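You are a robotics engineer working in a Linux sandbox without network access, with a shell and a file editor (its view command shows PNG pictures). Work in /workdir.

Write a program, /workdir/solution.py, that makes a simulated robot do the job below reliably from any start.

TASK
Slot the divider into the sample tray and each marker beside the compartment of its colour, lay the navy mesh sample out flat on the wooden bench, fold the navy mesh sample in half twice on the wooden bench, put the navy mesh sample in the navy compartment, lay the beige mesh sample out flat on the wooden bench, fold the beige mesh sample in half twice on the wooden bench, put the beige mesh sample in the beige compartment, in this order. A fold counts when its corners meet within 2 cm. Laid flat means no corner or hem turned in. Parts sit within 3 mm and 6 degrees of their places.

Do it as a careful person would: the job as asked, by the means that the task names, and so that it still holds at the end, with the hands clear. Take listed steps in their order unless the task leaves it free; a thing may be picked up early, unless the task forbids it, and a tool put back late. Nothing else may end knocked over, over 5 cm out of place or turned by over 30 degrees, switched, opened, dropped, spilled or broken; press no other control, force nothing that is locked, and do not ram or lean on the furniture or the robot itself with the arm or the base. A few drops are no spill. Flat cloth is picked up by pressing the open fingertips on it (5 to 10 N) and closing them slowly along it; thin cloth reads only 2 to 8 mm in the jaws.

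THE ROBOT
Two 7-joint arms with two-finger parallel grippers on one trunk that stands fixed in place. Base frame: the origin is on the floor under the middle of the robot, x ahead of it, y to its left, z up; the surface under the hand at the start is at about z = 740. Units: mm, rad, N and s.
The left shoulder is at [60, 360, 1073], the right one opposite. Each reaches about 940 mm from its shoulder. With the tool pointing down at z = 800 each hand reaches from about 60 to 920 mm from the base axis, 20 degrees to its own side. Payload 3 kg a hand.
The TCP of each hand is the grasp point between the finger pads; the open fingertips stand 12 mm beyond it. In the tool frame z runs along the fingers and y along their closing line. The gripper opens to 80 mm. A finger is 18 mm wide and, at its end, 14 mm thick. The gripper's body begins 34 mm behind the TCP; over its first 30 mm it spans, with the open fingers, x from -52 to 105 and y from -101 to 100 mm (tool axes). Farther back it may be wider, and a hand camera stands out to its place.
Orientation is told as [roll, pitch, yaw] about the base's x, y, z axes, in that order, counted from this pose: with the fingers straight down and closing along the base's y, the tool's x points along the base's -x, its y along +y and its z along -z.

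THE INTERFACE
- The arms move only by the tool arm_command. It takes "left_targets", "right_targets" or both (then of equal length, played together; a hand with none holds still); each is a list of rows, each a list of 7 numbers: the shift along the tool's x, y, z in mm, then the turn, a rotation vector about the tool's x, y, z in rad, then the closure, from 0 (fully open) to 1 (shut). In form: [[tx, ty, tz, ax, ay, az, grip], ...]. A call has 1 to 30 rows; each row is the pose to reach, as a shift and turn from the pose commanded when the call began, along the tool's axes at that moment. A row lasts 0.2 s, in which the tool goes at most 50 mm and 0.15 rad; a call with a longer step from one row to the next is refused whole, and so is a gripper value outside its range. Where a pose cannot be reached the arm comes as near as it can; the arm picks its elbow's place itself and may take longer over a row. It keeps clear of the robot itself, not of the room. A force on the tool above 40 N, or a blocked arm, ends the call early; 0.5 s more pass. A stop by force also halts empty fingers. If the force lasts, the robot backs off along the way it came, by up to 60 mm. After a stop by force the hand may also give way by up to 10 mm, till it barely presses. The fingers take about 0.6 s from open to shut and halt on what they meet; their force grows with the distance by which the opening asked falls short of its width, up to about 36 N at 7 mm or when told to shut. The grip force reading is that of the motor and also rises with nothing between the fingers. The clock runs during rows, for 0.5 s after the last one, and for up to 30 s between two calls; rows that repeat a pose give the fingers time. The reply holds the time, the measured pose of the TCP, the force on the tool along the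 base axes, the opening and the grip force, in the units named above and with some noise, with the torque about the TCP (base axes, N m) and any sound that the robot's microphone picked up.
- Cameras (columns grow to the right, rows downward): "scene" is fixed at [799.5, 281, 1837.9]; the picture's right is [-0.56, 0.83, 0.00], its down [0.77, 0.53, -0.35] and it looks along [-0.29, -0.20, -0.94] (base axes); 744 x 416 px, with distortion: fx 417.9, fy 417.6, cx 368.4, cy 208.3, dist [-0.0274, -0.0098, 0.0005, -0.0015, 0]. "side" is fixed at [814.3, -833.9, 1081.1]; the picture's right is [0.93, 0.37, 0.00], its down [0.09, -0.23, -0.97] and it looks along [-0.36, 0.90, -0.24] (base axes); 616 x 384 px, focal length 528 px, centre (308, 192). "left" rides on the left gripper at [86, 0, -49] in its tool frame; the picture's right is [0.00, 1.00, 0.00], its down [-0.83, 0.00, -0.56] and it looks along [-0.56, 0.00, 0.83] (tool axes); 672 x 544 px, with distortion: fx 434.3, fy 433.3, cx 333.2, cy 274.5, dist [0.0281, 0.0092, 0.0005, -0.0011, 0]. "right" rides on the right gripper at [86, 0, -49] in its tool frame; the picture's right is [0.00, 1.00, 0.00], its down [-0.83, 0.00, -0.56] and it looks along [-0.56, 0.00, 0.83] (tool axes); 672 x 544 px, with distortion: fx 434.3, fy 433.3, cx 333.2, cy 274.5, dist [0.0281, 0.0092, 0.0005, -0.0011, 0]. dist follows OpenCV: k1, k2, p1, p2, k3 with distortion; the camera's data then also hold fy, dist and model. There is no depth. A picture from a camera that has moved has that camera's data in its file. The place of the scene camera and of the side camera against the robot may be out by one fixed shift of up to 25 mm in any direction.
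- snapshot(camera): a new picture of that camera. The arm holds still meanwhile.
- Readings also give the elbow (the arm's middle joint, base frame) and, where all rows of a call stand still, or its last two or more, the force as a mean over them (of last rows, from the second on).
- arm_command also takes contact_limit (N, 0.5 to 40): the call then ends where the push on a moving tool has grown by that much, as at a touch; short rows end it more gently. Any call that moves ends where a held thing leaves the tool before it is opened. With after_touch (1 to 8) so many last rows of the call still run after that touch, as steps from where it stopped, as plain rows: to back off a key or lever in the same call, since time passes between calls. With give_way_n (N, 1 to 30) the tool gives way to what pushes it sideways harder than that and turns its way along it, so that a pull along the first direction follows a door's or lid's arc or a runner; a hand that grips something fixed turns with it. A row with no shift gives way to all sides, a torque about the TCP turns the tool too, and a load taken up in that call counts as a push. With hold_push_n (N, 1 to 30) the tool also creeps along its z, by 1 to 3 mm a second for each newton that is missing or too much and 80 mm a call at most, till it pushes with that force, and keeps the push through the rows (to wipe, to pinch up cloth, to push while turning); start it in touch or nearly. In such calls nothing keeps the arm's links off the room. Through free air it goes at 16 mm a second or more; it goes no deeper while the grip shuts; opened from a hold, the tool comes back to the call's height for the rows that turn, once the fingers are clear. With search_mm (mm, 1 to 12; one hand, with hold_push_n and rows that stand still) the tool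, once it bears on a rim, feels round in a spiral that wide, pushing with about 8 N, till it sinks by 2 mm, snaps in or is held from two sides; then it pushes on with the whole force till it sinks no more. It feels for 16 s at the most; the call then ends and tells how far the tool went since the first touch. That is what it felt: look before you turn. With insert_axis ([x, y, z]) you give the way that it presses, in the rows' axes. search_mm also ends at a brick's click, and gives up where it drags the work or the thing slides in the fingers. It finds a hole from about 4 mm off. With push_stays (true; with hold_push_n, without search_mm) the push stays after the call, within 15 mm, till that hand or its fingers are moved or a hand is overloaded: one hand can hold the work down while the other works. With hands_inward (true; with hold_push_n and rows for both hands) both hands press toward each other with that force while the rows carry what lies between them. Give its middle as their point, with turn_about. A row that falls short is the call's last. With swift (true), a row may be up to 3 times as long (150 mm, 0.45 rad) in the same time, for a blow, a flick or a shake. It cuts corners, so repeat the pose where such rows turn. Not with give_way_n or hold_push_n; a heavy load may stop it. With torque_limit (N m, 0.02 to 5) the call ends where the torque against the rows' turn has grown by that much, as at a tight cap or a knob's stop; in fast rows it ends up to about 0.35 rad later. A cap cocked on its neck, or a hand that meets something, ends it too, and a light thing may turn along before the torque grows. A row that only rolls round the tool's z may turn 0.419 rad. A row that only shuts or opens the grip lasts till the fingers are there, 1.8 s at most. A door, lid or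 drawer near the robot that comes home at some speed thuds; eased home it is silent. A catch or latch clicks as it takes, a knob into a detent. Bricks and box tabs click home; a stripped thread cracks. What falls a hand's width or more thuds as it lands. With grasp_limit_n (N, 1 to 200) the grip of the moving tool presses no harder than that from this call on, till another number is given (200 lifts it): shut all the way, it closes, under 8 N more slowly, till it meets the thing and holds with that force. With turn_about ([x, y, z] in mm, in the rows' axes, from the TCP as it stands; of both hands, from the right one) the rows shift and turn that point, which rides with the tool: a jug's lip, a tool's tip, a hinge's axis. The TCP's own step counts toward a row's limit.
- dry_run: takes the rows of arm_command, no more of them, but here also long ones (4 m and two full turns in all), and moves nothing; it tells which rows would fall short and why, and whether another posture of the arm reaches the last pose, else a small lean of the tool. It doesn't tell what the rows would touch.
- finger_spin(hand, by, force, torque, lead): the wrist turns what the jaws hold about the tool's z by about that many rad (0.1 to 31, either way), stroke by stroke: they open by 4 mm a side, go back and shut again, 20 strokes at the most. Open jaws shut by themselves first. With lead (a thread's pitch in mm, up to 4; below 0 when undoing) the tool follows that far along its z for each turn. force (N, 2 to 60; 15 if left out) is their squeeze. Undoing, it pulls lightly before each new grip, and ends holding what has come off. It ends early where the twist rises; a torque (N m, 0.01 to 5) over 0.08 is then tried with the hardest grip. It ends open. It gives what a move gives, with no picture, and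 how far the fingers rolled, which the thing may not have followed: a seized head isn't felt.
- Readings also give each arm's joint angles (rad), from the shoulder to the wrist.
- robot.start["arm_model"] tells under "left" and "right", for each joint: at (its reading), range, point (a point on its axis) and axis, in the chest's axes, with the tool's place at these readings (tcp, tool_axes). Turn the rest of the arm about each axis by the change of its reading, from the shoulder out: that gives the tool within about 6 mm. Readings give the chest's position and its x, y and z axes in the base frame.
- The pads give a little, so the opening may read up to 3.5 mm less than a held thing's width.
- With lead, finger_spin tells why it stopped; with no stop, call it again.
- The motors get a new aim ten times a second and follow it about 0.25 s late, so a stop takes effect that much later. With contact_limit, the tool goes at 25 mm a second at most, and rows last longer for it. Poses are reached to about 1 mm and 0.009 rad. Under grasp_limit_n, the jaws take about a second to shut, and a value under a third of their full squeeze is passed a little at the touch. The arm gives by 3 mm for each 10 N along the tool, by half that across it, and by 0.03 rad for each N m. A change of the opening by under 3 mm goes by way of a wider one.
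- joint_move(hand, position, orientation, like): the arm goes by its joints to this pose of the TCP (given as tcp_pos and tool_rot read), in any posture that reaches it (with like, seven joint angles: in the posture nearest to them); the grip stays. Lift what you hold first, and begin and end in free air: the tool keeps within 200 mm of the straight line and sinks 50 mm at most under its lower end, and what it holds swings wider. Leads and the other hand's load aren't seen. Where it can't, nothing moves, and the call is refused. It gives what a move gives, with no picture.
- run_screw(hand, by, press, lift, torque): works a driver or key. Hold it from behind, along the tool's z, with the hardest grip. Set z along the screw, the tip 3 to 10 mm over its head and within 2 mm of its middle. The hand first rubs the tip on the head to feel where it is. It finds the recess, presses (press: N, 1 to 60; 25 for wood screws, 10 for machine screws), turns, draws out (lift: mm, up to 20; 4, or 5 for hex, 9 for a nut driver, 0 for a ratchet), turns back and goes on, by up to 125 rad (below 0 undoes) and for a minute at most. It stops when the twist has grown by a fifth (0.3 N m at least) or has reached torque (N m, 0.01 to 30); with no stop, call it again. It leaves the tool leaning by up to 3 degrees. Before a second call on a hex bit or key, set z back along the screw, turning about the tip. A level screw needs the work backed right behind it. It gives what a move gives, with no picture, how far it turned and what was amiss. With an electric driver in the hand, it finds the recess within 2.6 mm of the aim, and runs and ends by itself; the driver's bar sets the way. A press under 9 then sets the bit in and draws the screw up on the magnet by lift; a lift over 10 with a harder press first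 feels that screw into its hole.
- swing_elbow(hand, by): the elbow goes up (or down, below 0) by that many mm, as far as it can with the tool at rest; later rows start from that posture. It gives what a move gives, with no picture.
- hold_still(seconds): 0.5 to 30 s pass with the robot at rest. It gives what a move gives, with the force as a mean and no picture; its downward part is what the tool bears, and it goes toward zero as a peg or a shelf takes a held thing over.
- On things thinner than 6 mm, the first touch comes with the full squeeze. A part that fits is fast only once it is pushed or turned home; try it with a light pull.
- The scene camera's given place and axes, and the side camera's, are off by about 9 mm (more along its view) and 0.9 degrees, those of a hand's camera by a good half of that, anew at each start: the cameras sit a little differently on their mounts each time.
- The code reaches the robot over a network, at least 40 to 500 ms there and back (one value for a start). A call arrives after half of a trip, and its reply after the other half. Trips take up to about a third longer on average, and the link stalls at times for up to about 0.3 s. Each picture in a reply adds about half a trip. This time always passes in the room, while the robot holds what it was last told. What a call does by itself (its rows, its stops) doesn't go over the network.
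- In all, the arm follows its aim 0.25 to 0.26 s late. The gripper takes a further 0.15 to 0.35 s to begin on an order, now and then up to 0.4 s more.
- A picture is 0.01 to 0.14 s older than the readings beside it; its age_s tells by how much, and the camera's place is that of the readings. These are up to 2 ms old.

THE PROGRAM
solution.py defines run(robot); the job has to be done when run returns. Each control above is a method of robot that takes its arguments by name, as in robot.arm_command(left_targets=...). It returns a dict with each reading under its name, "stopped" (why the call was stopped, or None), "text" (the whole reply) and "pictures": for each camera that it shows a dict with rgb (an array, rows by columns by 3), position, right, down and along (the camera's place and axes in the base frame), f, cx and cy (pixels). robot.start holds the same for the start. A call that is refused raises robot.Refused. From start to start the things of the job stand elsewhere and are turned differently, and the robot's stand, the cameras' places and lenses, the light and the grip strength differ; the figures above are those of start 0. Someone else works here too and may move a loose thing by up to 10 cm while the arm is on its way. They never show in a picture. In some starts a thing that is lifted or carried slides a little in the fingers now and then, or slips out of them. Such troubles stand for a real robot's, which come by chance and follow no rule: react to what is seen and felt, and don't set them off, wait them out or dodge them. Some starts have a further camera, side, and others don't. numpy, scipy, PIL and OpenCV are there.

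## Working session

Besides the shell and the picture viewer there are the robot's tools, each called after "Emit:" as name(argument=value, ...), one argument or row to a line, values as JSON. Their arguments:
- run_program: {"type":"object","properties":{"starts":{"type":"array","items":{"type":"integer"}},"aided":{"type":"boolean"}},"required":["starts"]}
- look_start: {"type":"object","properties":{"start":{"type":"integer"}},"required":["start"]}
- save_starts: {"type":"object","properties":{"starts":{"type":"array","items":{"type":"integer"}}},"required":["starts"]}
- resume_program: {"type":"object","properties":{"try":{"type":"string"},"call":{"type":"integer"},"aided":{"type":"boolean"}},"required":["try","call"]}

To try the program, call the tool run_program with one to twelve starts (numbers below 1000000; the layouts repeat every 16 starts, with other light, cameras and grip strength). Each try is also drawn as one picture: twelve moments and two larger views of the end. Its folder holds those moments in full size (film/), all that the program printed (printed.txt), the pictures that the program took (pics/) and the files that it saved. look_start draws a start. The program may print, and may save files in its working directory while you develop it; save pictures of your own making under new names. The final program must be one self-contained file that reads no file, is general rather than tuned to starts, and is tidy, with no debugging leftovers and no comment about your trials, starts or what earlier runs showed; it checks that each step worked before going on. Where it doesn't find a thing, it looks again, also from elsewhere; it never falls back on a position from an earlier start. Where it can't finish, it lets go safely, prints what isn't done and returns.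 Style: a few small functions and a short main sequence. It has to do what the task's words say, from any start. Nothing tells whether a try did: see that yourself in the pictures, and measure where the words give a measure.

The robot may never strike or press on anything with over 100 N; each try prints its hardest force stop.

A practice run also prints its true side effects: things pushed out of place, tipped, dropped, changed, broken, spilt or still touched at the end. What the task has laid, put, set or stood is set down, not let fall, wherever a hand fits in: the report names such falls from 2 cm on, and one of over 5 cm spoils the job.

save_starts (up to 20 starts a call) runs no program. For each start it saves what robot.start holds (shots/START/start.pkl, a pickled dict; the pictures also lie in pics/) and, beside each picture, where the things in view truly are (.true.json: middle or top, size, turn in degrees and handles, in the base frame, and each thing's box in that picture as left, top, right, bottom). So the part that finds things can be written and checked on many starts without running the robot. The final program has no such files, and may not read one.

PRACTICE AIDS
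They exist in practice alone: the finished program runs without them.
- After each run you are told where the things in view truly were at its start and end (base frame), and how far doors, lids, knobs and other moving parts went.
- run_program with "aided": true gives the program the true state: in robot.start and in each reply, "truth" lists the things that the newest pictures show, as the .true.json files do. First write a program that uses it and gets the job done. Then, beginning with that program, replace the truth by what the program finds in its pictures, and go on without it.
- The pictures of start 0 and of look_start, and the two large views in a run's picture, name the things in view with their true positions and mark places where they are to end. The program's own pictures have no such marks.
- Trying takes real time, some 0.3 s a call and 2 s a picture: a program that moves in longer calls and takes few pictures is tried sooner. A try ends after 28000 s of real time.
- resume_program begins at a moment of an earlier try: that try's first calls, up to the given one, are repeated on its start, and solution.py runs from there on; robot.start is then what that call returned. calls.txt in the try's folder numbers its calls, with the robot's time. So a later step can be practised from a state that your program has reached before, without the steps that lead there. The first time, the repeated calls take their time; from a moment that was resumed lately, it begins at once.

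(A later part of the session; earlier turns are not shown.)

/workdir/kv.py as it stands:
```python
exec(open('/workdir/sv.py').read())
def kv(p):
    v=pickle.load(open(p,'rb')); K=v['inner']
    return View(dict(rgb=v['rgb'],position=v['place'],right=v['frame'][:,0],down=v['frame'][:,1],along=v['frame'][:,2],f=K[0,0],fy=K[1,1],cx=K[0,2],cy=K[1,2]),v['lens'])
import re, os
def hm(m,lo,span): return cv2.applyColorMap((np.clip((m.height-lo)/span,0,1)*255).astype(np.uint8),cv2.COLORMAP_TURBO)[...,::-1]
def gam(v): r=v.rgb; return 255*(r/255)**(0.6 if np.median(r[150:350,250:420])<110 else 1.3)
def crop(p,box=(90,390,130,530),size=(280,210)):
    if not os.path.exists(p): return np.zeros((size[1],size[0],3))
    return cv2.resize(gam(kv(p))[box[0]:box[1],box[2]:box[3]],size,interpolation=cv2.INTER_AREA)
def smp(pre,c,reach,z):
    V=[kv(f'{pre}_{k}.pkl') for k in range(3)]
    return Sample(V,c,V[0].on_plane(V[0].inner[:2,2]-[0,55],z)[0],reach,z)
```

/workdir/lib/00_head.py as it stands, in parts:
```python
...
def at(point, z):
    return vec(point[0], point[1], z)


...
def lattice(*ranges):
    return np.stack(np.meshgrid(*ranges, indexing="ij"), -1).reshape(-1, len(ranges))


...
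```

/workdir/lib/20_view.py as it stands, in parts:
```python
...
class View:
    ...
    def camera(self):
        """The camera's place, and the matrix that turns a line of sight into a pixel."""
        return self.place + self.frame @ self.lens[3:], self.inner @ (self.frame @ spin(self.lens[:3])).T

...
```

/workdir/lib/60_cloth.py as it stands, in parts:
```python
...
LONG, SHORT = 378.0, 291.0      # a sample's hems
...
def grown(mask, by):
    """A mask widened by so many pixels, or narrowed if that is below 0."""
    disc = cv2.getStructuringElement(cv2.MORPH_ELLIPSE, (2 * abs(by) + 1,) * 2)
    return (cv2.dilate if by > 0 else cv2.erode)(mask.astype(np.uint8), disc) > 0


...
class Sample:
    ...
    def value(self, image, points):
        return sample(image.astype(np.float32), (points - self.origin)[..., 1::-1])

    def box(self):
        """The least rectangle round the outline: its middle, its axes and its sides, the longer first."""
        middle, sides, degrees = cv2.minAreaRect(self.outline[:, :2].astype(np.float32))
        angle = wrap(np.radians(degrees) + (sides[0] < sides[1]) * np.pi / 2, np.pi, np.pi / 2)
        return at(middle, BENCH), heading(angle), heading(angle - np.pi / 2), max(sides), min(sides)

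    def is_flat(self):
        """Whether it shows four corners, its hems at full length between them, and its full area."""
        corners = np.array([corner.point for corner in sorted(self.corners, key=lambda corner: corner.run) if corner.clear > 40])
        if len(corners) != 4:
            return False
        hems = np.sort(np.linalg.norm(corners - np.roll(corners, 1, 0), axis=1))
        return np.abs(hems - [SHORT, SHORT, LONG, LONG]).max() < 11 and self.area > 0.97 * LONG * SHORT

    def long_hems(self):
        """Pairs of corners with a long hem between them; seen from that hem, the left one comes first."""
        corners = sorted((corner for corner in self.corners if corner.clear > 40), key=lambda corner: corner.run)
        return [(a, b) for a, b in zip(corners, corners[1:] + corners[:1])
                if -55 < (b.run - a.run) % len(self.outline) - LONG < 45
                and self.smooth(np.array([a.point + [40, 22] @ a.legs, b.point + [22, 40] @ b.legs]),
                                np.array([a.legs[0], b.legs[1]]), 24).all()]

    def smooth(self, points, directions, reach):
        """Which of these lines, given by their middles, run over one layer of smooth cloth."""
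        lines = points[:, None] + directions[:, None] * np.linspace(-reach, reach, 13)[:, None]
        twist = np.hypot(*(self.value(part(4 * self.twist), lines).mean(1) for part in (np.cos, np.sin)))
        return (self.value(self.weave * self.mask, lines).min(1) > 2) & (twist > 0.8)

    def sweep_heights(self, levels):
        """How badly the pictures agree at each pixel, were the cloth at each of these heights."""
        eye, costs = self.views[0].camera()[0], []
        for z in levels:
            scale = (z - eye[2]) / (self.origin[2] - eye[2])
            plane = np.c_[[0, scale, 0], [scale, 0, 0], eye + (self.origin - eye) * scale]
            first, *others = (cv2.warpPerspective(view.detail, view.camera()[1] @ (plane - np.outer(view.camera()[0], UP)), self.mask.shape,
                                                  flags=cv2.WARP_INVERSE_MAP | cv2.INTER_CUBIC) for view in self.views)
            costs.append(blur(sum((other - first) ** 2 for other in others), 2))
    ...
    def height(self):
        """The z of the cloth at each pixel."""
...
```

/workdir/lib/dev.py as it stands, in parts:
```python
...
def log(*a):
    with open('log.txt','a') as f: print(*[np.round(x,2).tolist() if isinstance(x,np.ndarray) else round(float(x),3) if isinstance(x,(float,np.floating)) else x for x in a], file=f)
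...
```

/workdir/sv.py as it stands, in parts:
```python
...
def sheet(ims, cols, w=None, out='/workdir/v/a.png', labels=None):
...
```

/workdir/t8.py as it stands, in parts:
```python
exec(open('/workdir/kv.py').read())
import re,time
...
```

View /workdir/v/a.png

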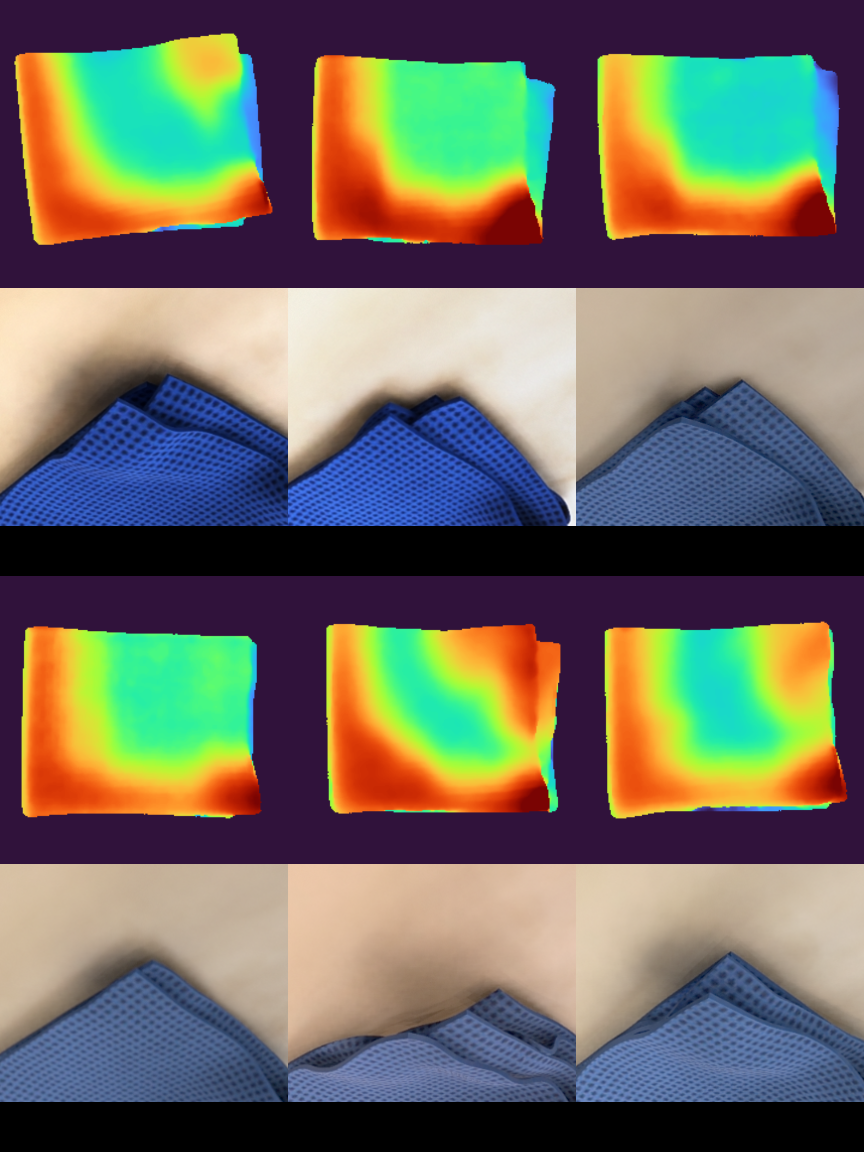

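```bash
cd /workdir && python3 - <<'E'
exec(open('/workdir/kv.py').read())
import time
ims=[];lab=[]
for s in range(12):
    for l in open(f'runs/031_start{s}/log.txt'):
        if l.startswith('see') and int(l.split()[3])>104000 and len(ims)<24:
            n,c=l.split()[1:3]; m=smp(f'runs/031_start{s}/{n}',c,250,743); t=time.time(); h=m.height; ins=grown(m.mask,-4); med=np.median(h[ins])
            cs=np.array([k.point for k in sorted(m.corners,key=lambda k:k.run) if k.clear>40])
            print(s,n,c[0],'F'*('FLAT' in l),m.area//1000,round(med,1),(np.percentile(h[ins],[90,99,99.9])-med).round(),np.linalg.norm(cs-np.roll(cs,1,0),axis=1).round())
            im=hm(m,med-4,24).copy()[60:-60,20:-20].copy(); cv2.putText(im,f'{s}{n}'+'F'*('FLAT' in l),(5,35),0,1.2,(255,255,255),2); ims.append(im)
sheet(ims,6,150)
E
```

```text
1 s05 n F 111 743.9 [1. 5. 6.] [372. 293. 378. 295.]
1 s11 b  107 744.5 [ 4. 26. 31.] [299. 474. 375.]
2 s04 n  112 744.0 [ 2. 12. 14.] [380. 294. 481.]
2 s09 n F 112 743.5 [1. 3. 4.] [373. 294. 379. 299.]
2 s10 n F 112 743.8 [1. 3. 4.] [373. 294. 378. 300.]
2 s11 n F 112 742.1 [1. 3. 4.] [372. 294. 378. 299.]
2 s12 n F 113 744.3 [1. 3. 4.] [372. 295. 379. 300.]
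2 s13 n F 112 745.0 [1. 3. 4.] [372. 294. 378. 299.]
3 s04 n F 111 743.3 [1. 3. 4.] [378. 290. 380. 296.]
3 s05 n F 112 743.1 [1. 3. 5.] [379. 293. 373. 296.]
3 s12 b F 112 742.8 [1. 3. 4.] [374. 294. 379. 293.]
3 s13 b F 113 741.0 [1. 3. 4.] [377. 296. 380. 297.]
3 s14 b F 112 744.9 [1. 3. 3.] [378. 296. 373. 297.]
3 s15 b F 112 742.0 [1. 3. 4.] [378. 297. 373. 295.]
6 s03 n  110 743.8 [1. 4. 7.] [360. 296. 379. 290.]
6 s04 n  112 743.6 [ 1.  6. 10.] [374. 472. 295.]
6 s05 n  105 743.0 [ 8. 32. 34.] [297. 297.]
7 s03 n F 111 744.4 [1. 3. 4.] [376. 293. 380. 294.]
7 s09 b F 112 742.6 [ 2. 13. 17.] [380. 292. 373. 294.]
7 s10 b F 111 744.5 [ 2. 13. 18.] [374. 293. 372. 295.]
7 s11 b F 111 742.7 [ 2. 14. 18.] [375. 293. 371. 295.]
7 s12 b F 111 744.0 [ 2. 14. 18.] [374. 293. 371. 295.]
8 s03 n  109 743.6 [ 3. 13. 16.] [367. 290. 472.]
8 s04 n  112 743.4 [ 3. 13. 16.] [374. 296. 475.]
```

View /workdir/v/a.png

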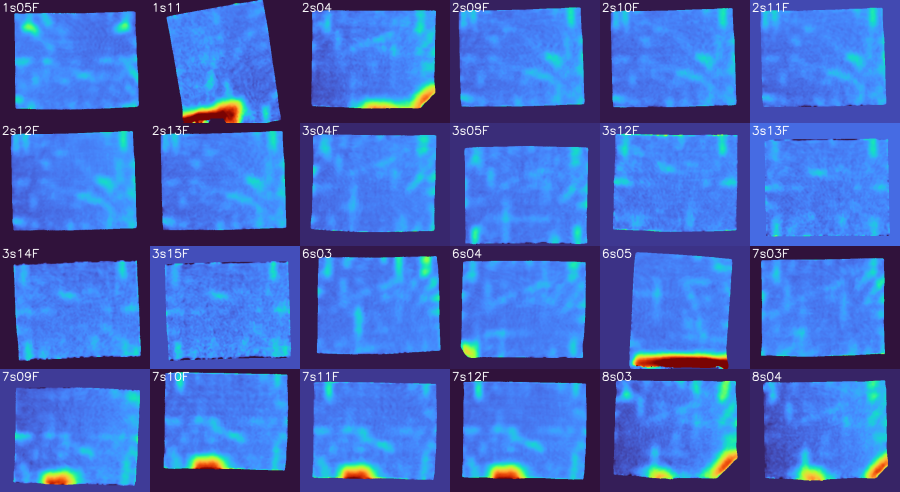

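```bash
cd /workdir && python3 - <<'E'
s=open('lib/60_cloth.py').read()
old=s[s.index("    def is_flat("):s.index("    def long_hems(")]
new='''    def is_flat(self):
        """Whether it shows four corners, its hems at full length between them, its full area and no hump."""
        corners = np.array([corner.point for corner in sorted(self.corners, key=lambda corner: corner.run) if corner.clear > 40])
        if len(corners) != 4:
            return False
        hems = np.sort(np.linalg.norm(corners - np.roll(corners, 1, 0), axis=1))
        usual, highest = np.percentile(self.height[grown(self.mask, -4)], [50, 99.9])
        return np.abs(hems - [SHORT, SHORT, LONG, LONG]).max() < 16 and self.area > 0.97 * LONG * SHORT and highest < usual + 9

    def lifted(self, points, inward=0):
        """The true places of points of the drawing, going by the heights there or a step inward."""
        eye, z = self.views[0].camera()[0], self.value(self.height, points + inward)[..., None]
        return eye + (points - eye) * (z - eye[2]) / (self.origin[2] - eye[2])

    def top_corner(self, point, legs, below=np.inf):
        """The top layer's corner near a point: the innermost square step in the heights, down to less than below."""
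        insets = np.arange(-25, 50)
        points, score = at(point, self.origin[2]) + lattice(insets, insets) @ legs, 3
        for leg, inward in (legs, legs[::-1]):
            lines = points[:, None, None] + np.arange(5, 36, 5)[:, None] * (leg + np.linspace(-0.24, 0.24, 7)[:, None, None] * inward)
            outer, inner, deep = (self.value(self.height, lines + inward * step) for step in (-3, 3, 9))
            steps = np.clip(inner - outer - np.maximum(deep - inner, 0), -1, 3) * (outer < below)
            score = np.minimum(score, steps.mean(2).max(1))
        labels, count = ndimage.label(score.reshape(len(insets), -1) > 1.7)
        corners = [points[labels.ravel() == label + 1] for label in range(count)]
        corners = [near[near @ legs.sum(0) > (near @ legs.sum(0)).max() - 6].mean(0) for near in corners if len(near) > 4]
        corner = max(corners, key=lambda corner: corner @ legs.sum(0), default=None)
        return None if corner is None else self.lifted(corner, 6 * legs.sum(0))

'''
s=s.replace(old,new); open('lib/60_cloth.py','w').write(s)
exec(open('/workdir/kv.py').read())
import time,glob
ims=[]
for kind,reach,z in (('strip',240,746),('stack',150,754)):
  for p in sorted(glob.glob(f'runs/031_start*/*_{kind}_0.pkl')):
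    c='navy' if 'navy' in p else 'beige'; m=smp(p[:-6],c,reach,z); mid,al,ac,L,W=m.box()
    if (kind=='strip')!=(L>300): continue
    for sg in ((1,-1) if kind=='strip' else (1,)):
        pt=mid+sg*al*L/2-ac*W/2; legs=np.array([ac,-sg*al]); t=time.time()
        pl=np.percentile(m.height[grown(m.mask,-25)],20)
        k=m.top_corner(pt,legs,pl-1.5 if kind=='strip' else np.inf)
        im=hm(m,pl-10,30).copy(); Q=lambda p:(int(round(p[1]-m.origin[1])),int(round(p[0]-m.origin[0])))
        if k is not None:
            eye=m.views[0].camera()[0]; q=eye+(k-eye)*(z-eye[2])/(k[2]-eye[2]); cv2.circle(im,Q(q),2,(255,255,255),-1)
        u,v=Q(pt+legs.sum(0)*30); im=cv2.resize(np.pad(im,((60,60),(60,60),(0,0)))[v+12:v+108,u+12:u+108],(128,128)); cv2.putText(im,p.split('start')[1].split('/')[0]+c[0],(2,12),0,0.45,(255,255,255),1); ims.append(im)
print(time.time()-t); sheet(ims,8)
E
```

```text
0.24980711936950684
```

View /workdir/v/a.png

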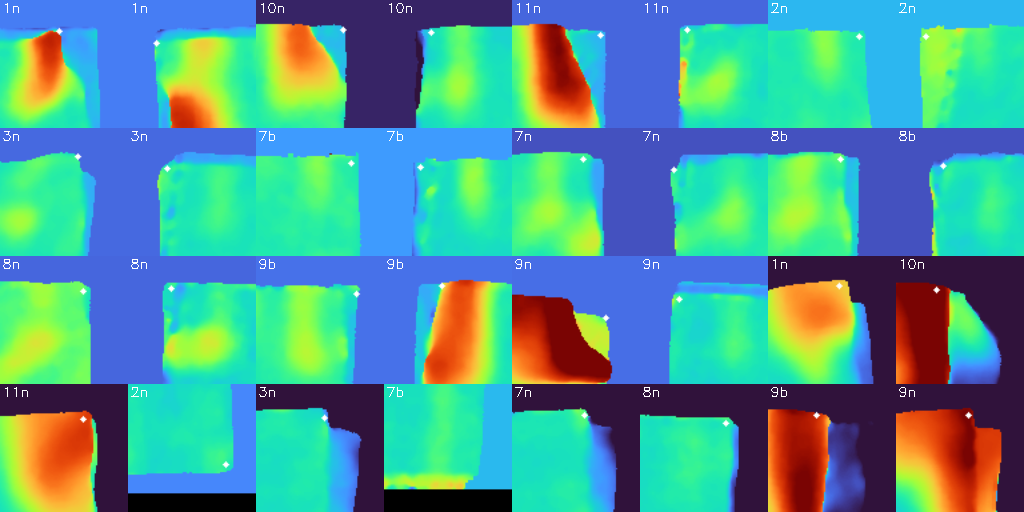

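```bash
cd /workdir && ls runs/031_start10/pics | head -4; python3 - <<'E'
exec(open('/workdir/kv.py').read())
import glob
ims=[]
for s in (10,11,9,1,2,8,7,3):
    L=open(f'runs/031_start{s}/log.txt').read().split('\n'); i=max(k for k,l in enumerate(L[:[k for k,l in enumerate(L) if l.startswith('fold1')][0]]) if l.startswith('below left'))
    n=sum('snap' in l for l in L[:i]); fs=sorted(f for f in glob.glob(f'runs/031_start{s}/pics/*') if f[-3:] in('png','jpg') and not os.path.basename(f).startswith('000'))
    im=cv2.imread(fs[n-1])[...,::-1].astype(float); im=255*(im/255)**0.65
    print(s,os.path.basename(fs[n-1]),[l[:40] for l in L[i-14:i+4] if l.startswith(('pinched','taut'))])
    im=im[150:544,60:560].astype(np.uint8).copy(); cv2.putText(im,str(s),(5,40),0,1.4,(255,0,0),3); ims.append(im)
sheet(ims,4,250)
E
```

```text
000_left.json
000_left.png
000_right.json
000_right.png
10 235_left.png ['pinched [4.4, 4.9] [[330.0, 170.0, 755.0', 'taut 257.419 276.301 [-1.0, -2.0, -0.2] ']
11 220_left.png ['pinched [4.0, 3.5] [[362.0, 129.0, 755.0', 'taut 259.413 276.103 [-0.6, -3.0, -0.1] ']
9 192_left.png ['pinched [4.6, 4.2] [[360.0, 122.0, 756.0', 'taut 248.926 275.005 [-0.1, -2.4, 0.1] [']
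1 147_left.png ['pinched [3.9, 6.8] [[358.0, 70.0, 755.0]', 'taut 254.835 276.504 [0.1, -2.3, 0.0] [-']Traceback (most recent call last):
  File "<stdin>", line 5, in <module>
IndexError: list index out of range
```

View /workdir/v/a.png

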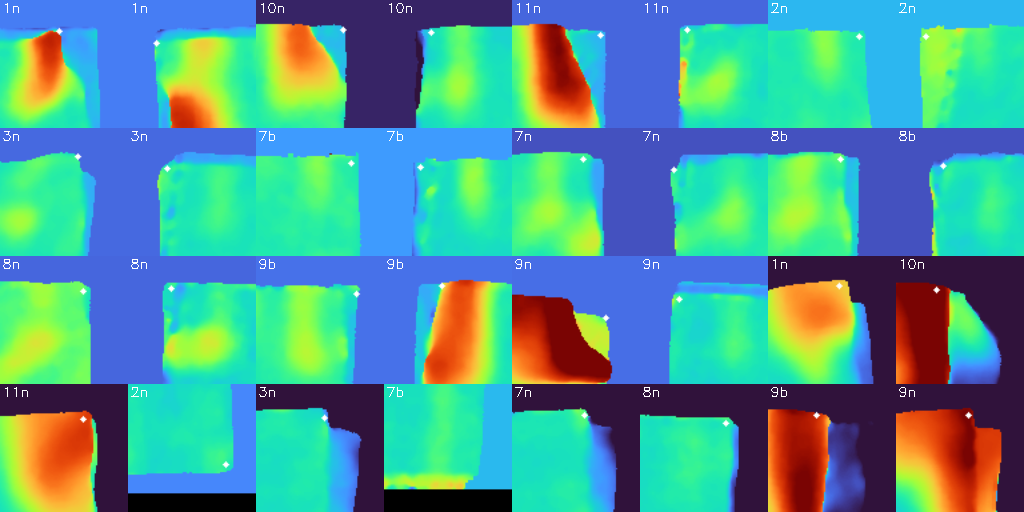

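```bash
cd /workdir && python3 - <<'E'
exec(open('/workdir/kv.py').read())
import glob
ims=[]
for s in (10,11,9,8,7,3):
    L=open(f'runs/031_start{s}/log.txt').read().split('\n'); i=max(k for k,l in enumerate(L[:[k for k,l in enumerate(L) if l.startswith('fold1')][0]]) if l.startswith('below left'))
    n=int(L[i-1].split()[0][1:]); f=f'runs/031_start{s}/pics/{n:03d}_left.png'
    im=cv2.imread(f)[...,::-1].astype(float); im=255*(im/255)**0.65
    im=im[130:544,60:560].astype(np.uint8).copy(); cv2.putText(im,str(s),(5,40),0,1.4,(255,0,0),3); ims.append(im)
sheet(ims,3,300)
E
```

```text
[ WARN:0@0.393] global loadsave.cpp:275 findDecoder imread_('runs/031_start10/pics/201_left.png'): can't open/read file: check file path/integrity
Traceback (most recent call last):
  File "<stdin>", line 7, in <module>
TypeError: 'NoneType' object is not subscriptable
```

View /workdir/v/a.png

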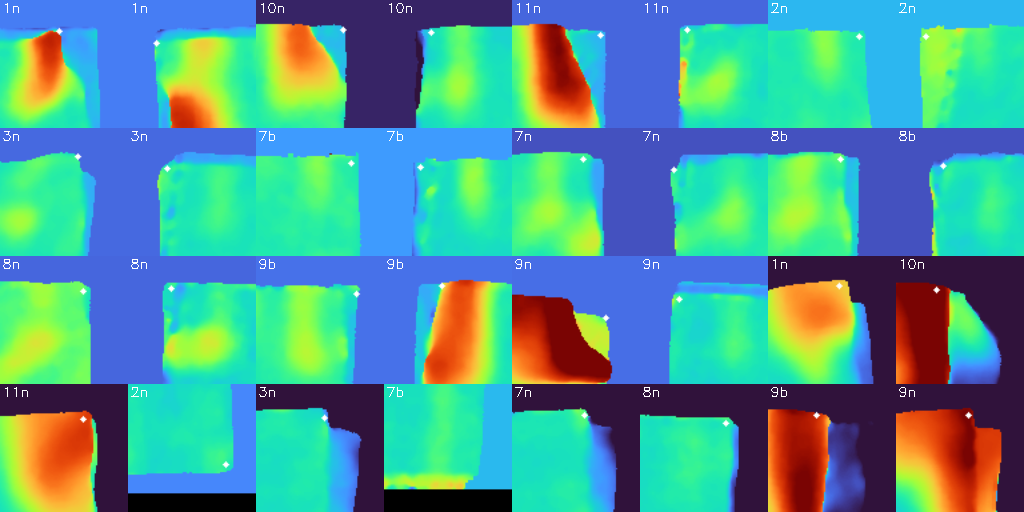

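```bash
cd /workdir && cat >> kv.py <<'E'
import glob
def pic(run,L,i,g=0.65):
    n=sum(' snap ' in l for l in L[:i]); fs=sorted((f for f in glob.glob(f'{run}/pics/*.png') if not os.path.basename(f).startswith('000')),key=lambda f:int(os.path.basename(f).split('_')[0]))
    return 255*(cv2.imread(fs[n-1])[...,::-1]/255.)**g
def tag(im,t,s=1.2):
    im=np.clip(im,0,255).astype(np.uint8).copy(); cv2.putText(im,str(t),(4,int(28*s)),0,s,(255,0,0),max(1,int(2.2*s))); return im
def lines(run): return open(run+'/log.txt').read().split('\n')
E
python3 - <<'E'
exec(open('/workdir/kv.py').read())
ims=[]
for s in (10,11,9,8,7,3):
    r=f'runs/031_start{s}'; L=lines(r); i=max(k for k,l in enumerate(L[:[k for k,l in enumerate(L) if l.startswith('fold1')][0]]) if l.startswith('below left'))
    ims.append(tag(pic(r,L,i)[130:544,60:560],s))
sheet(ims,3,300); print('ok')
E
```

```text
ok
```

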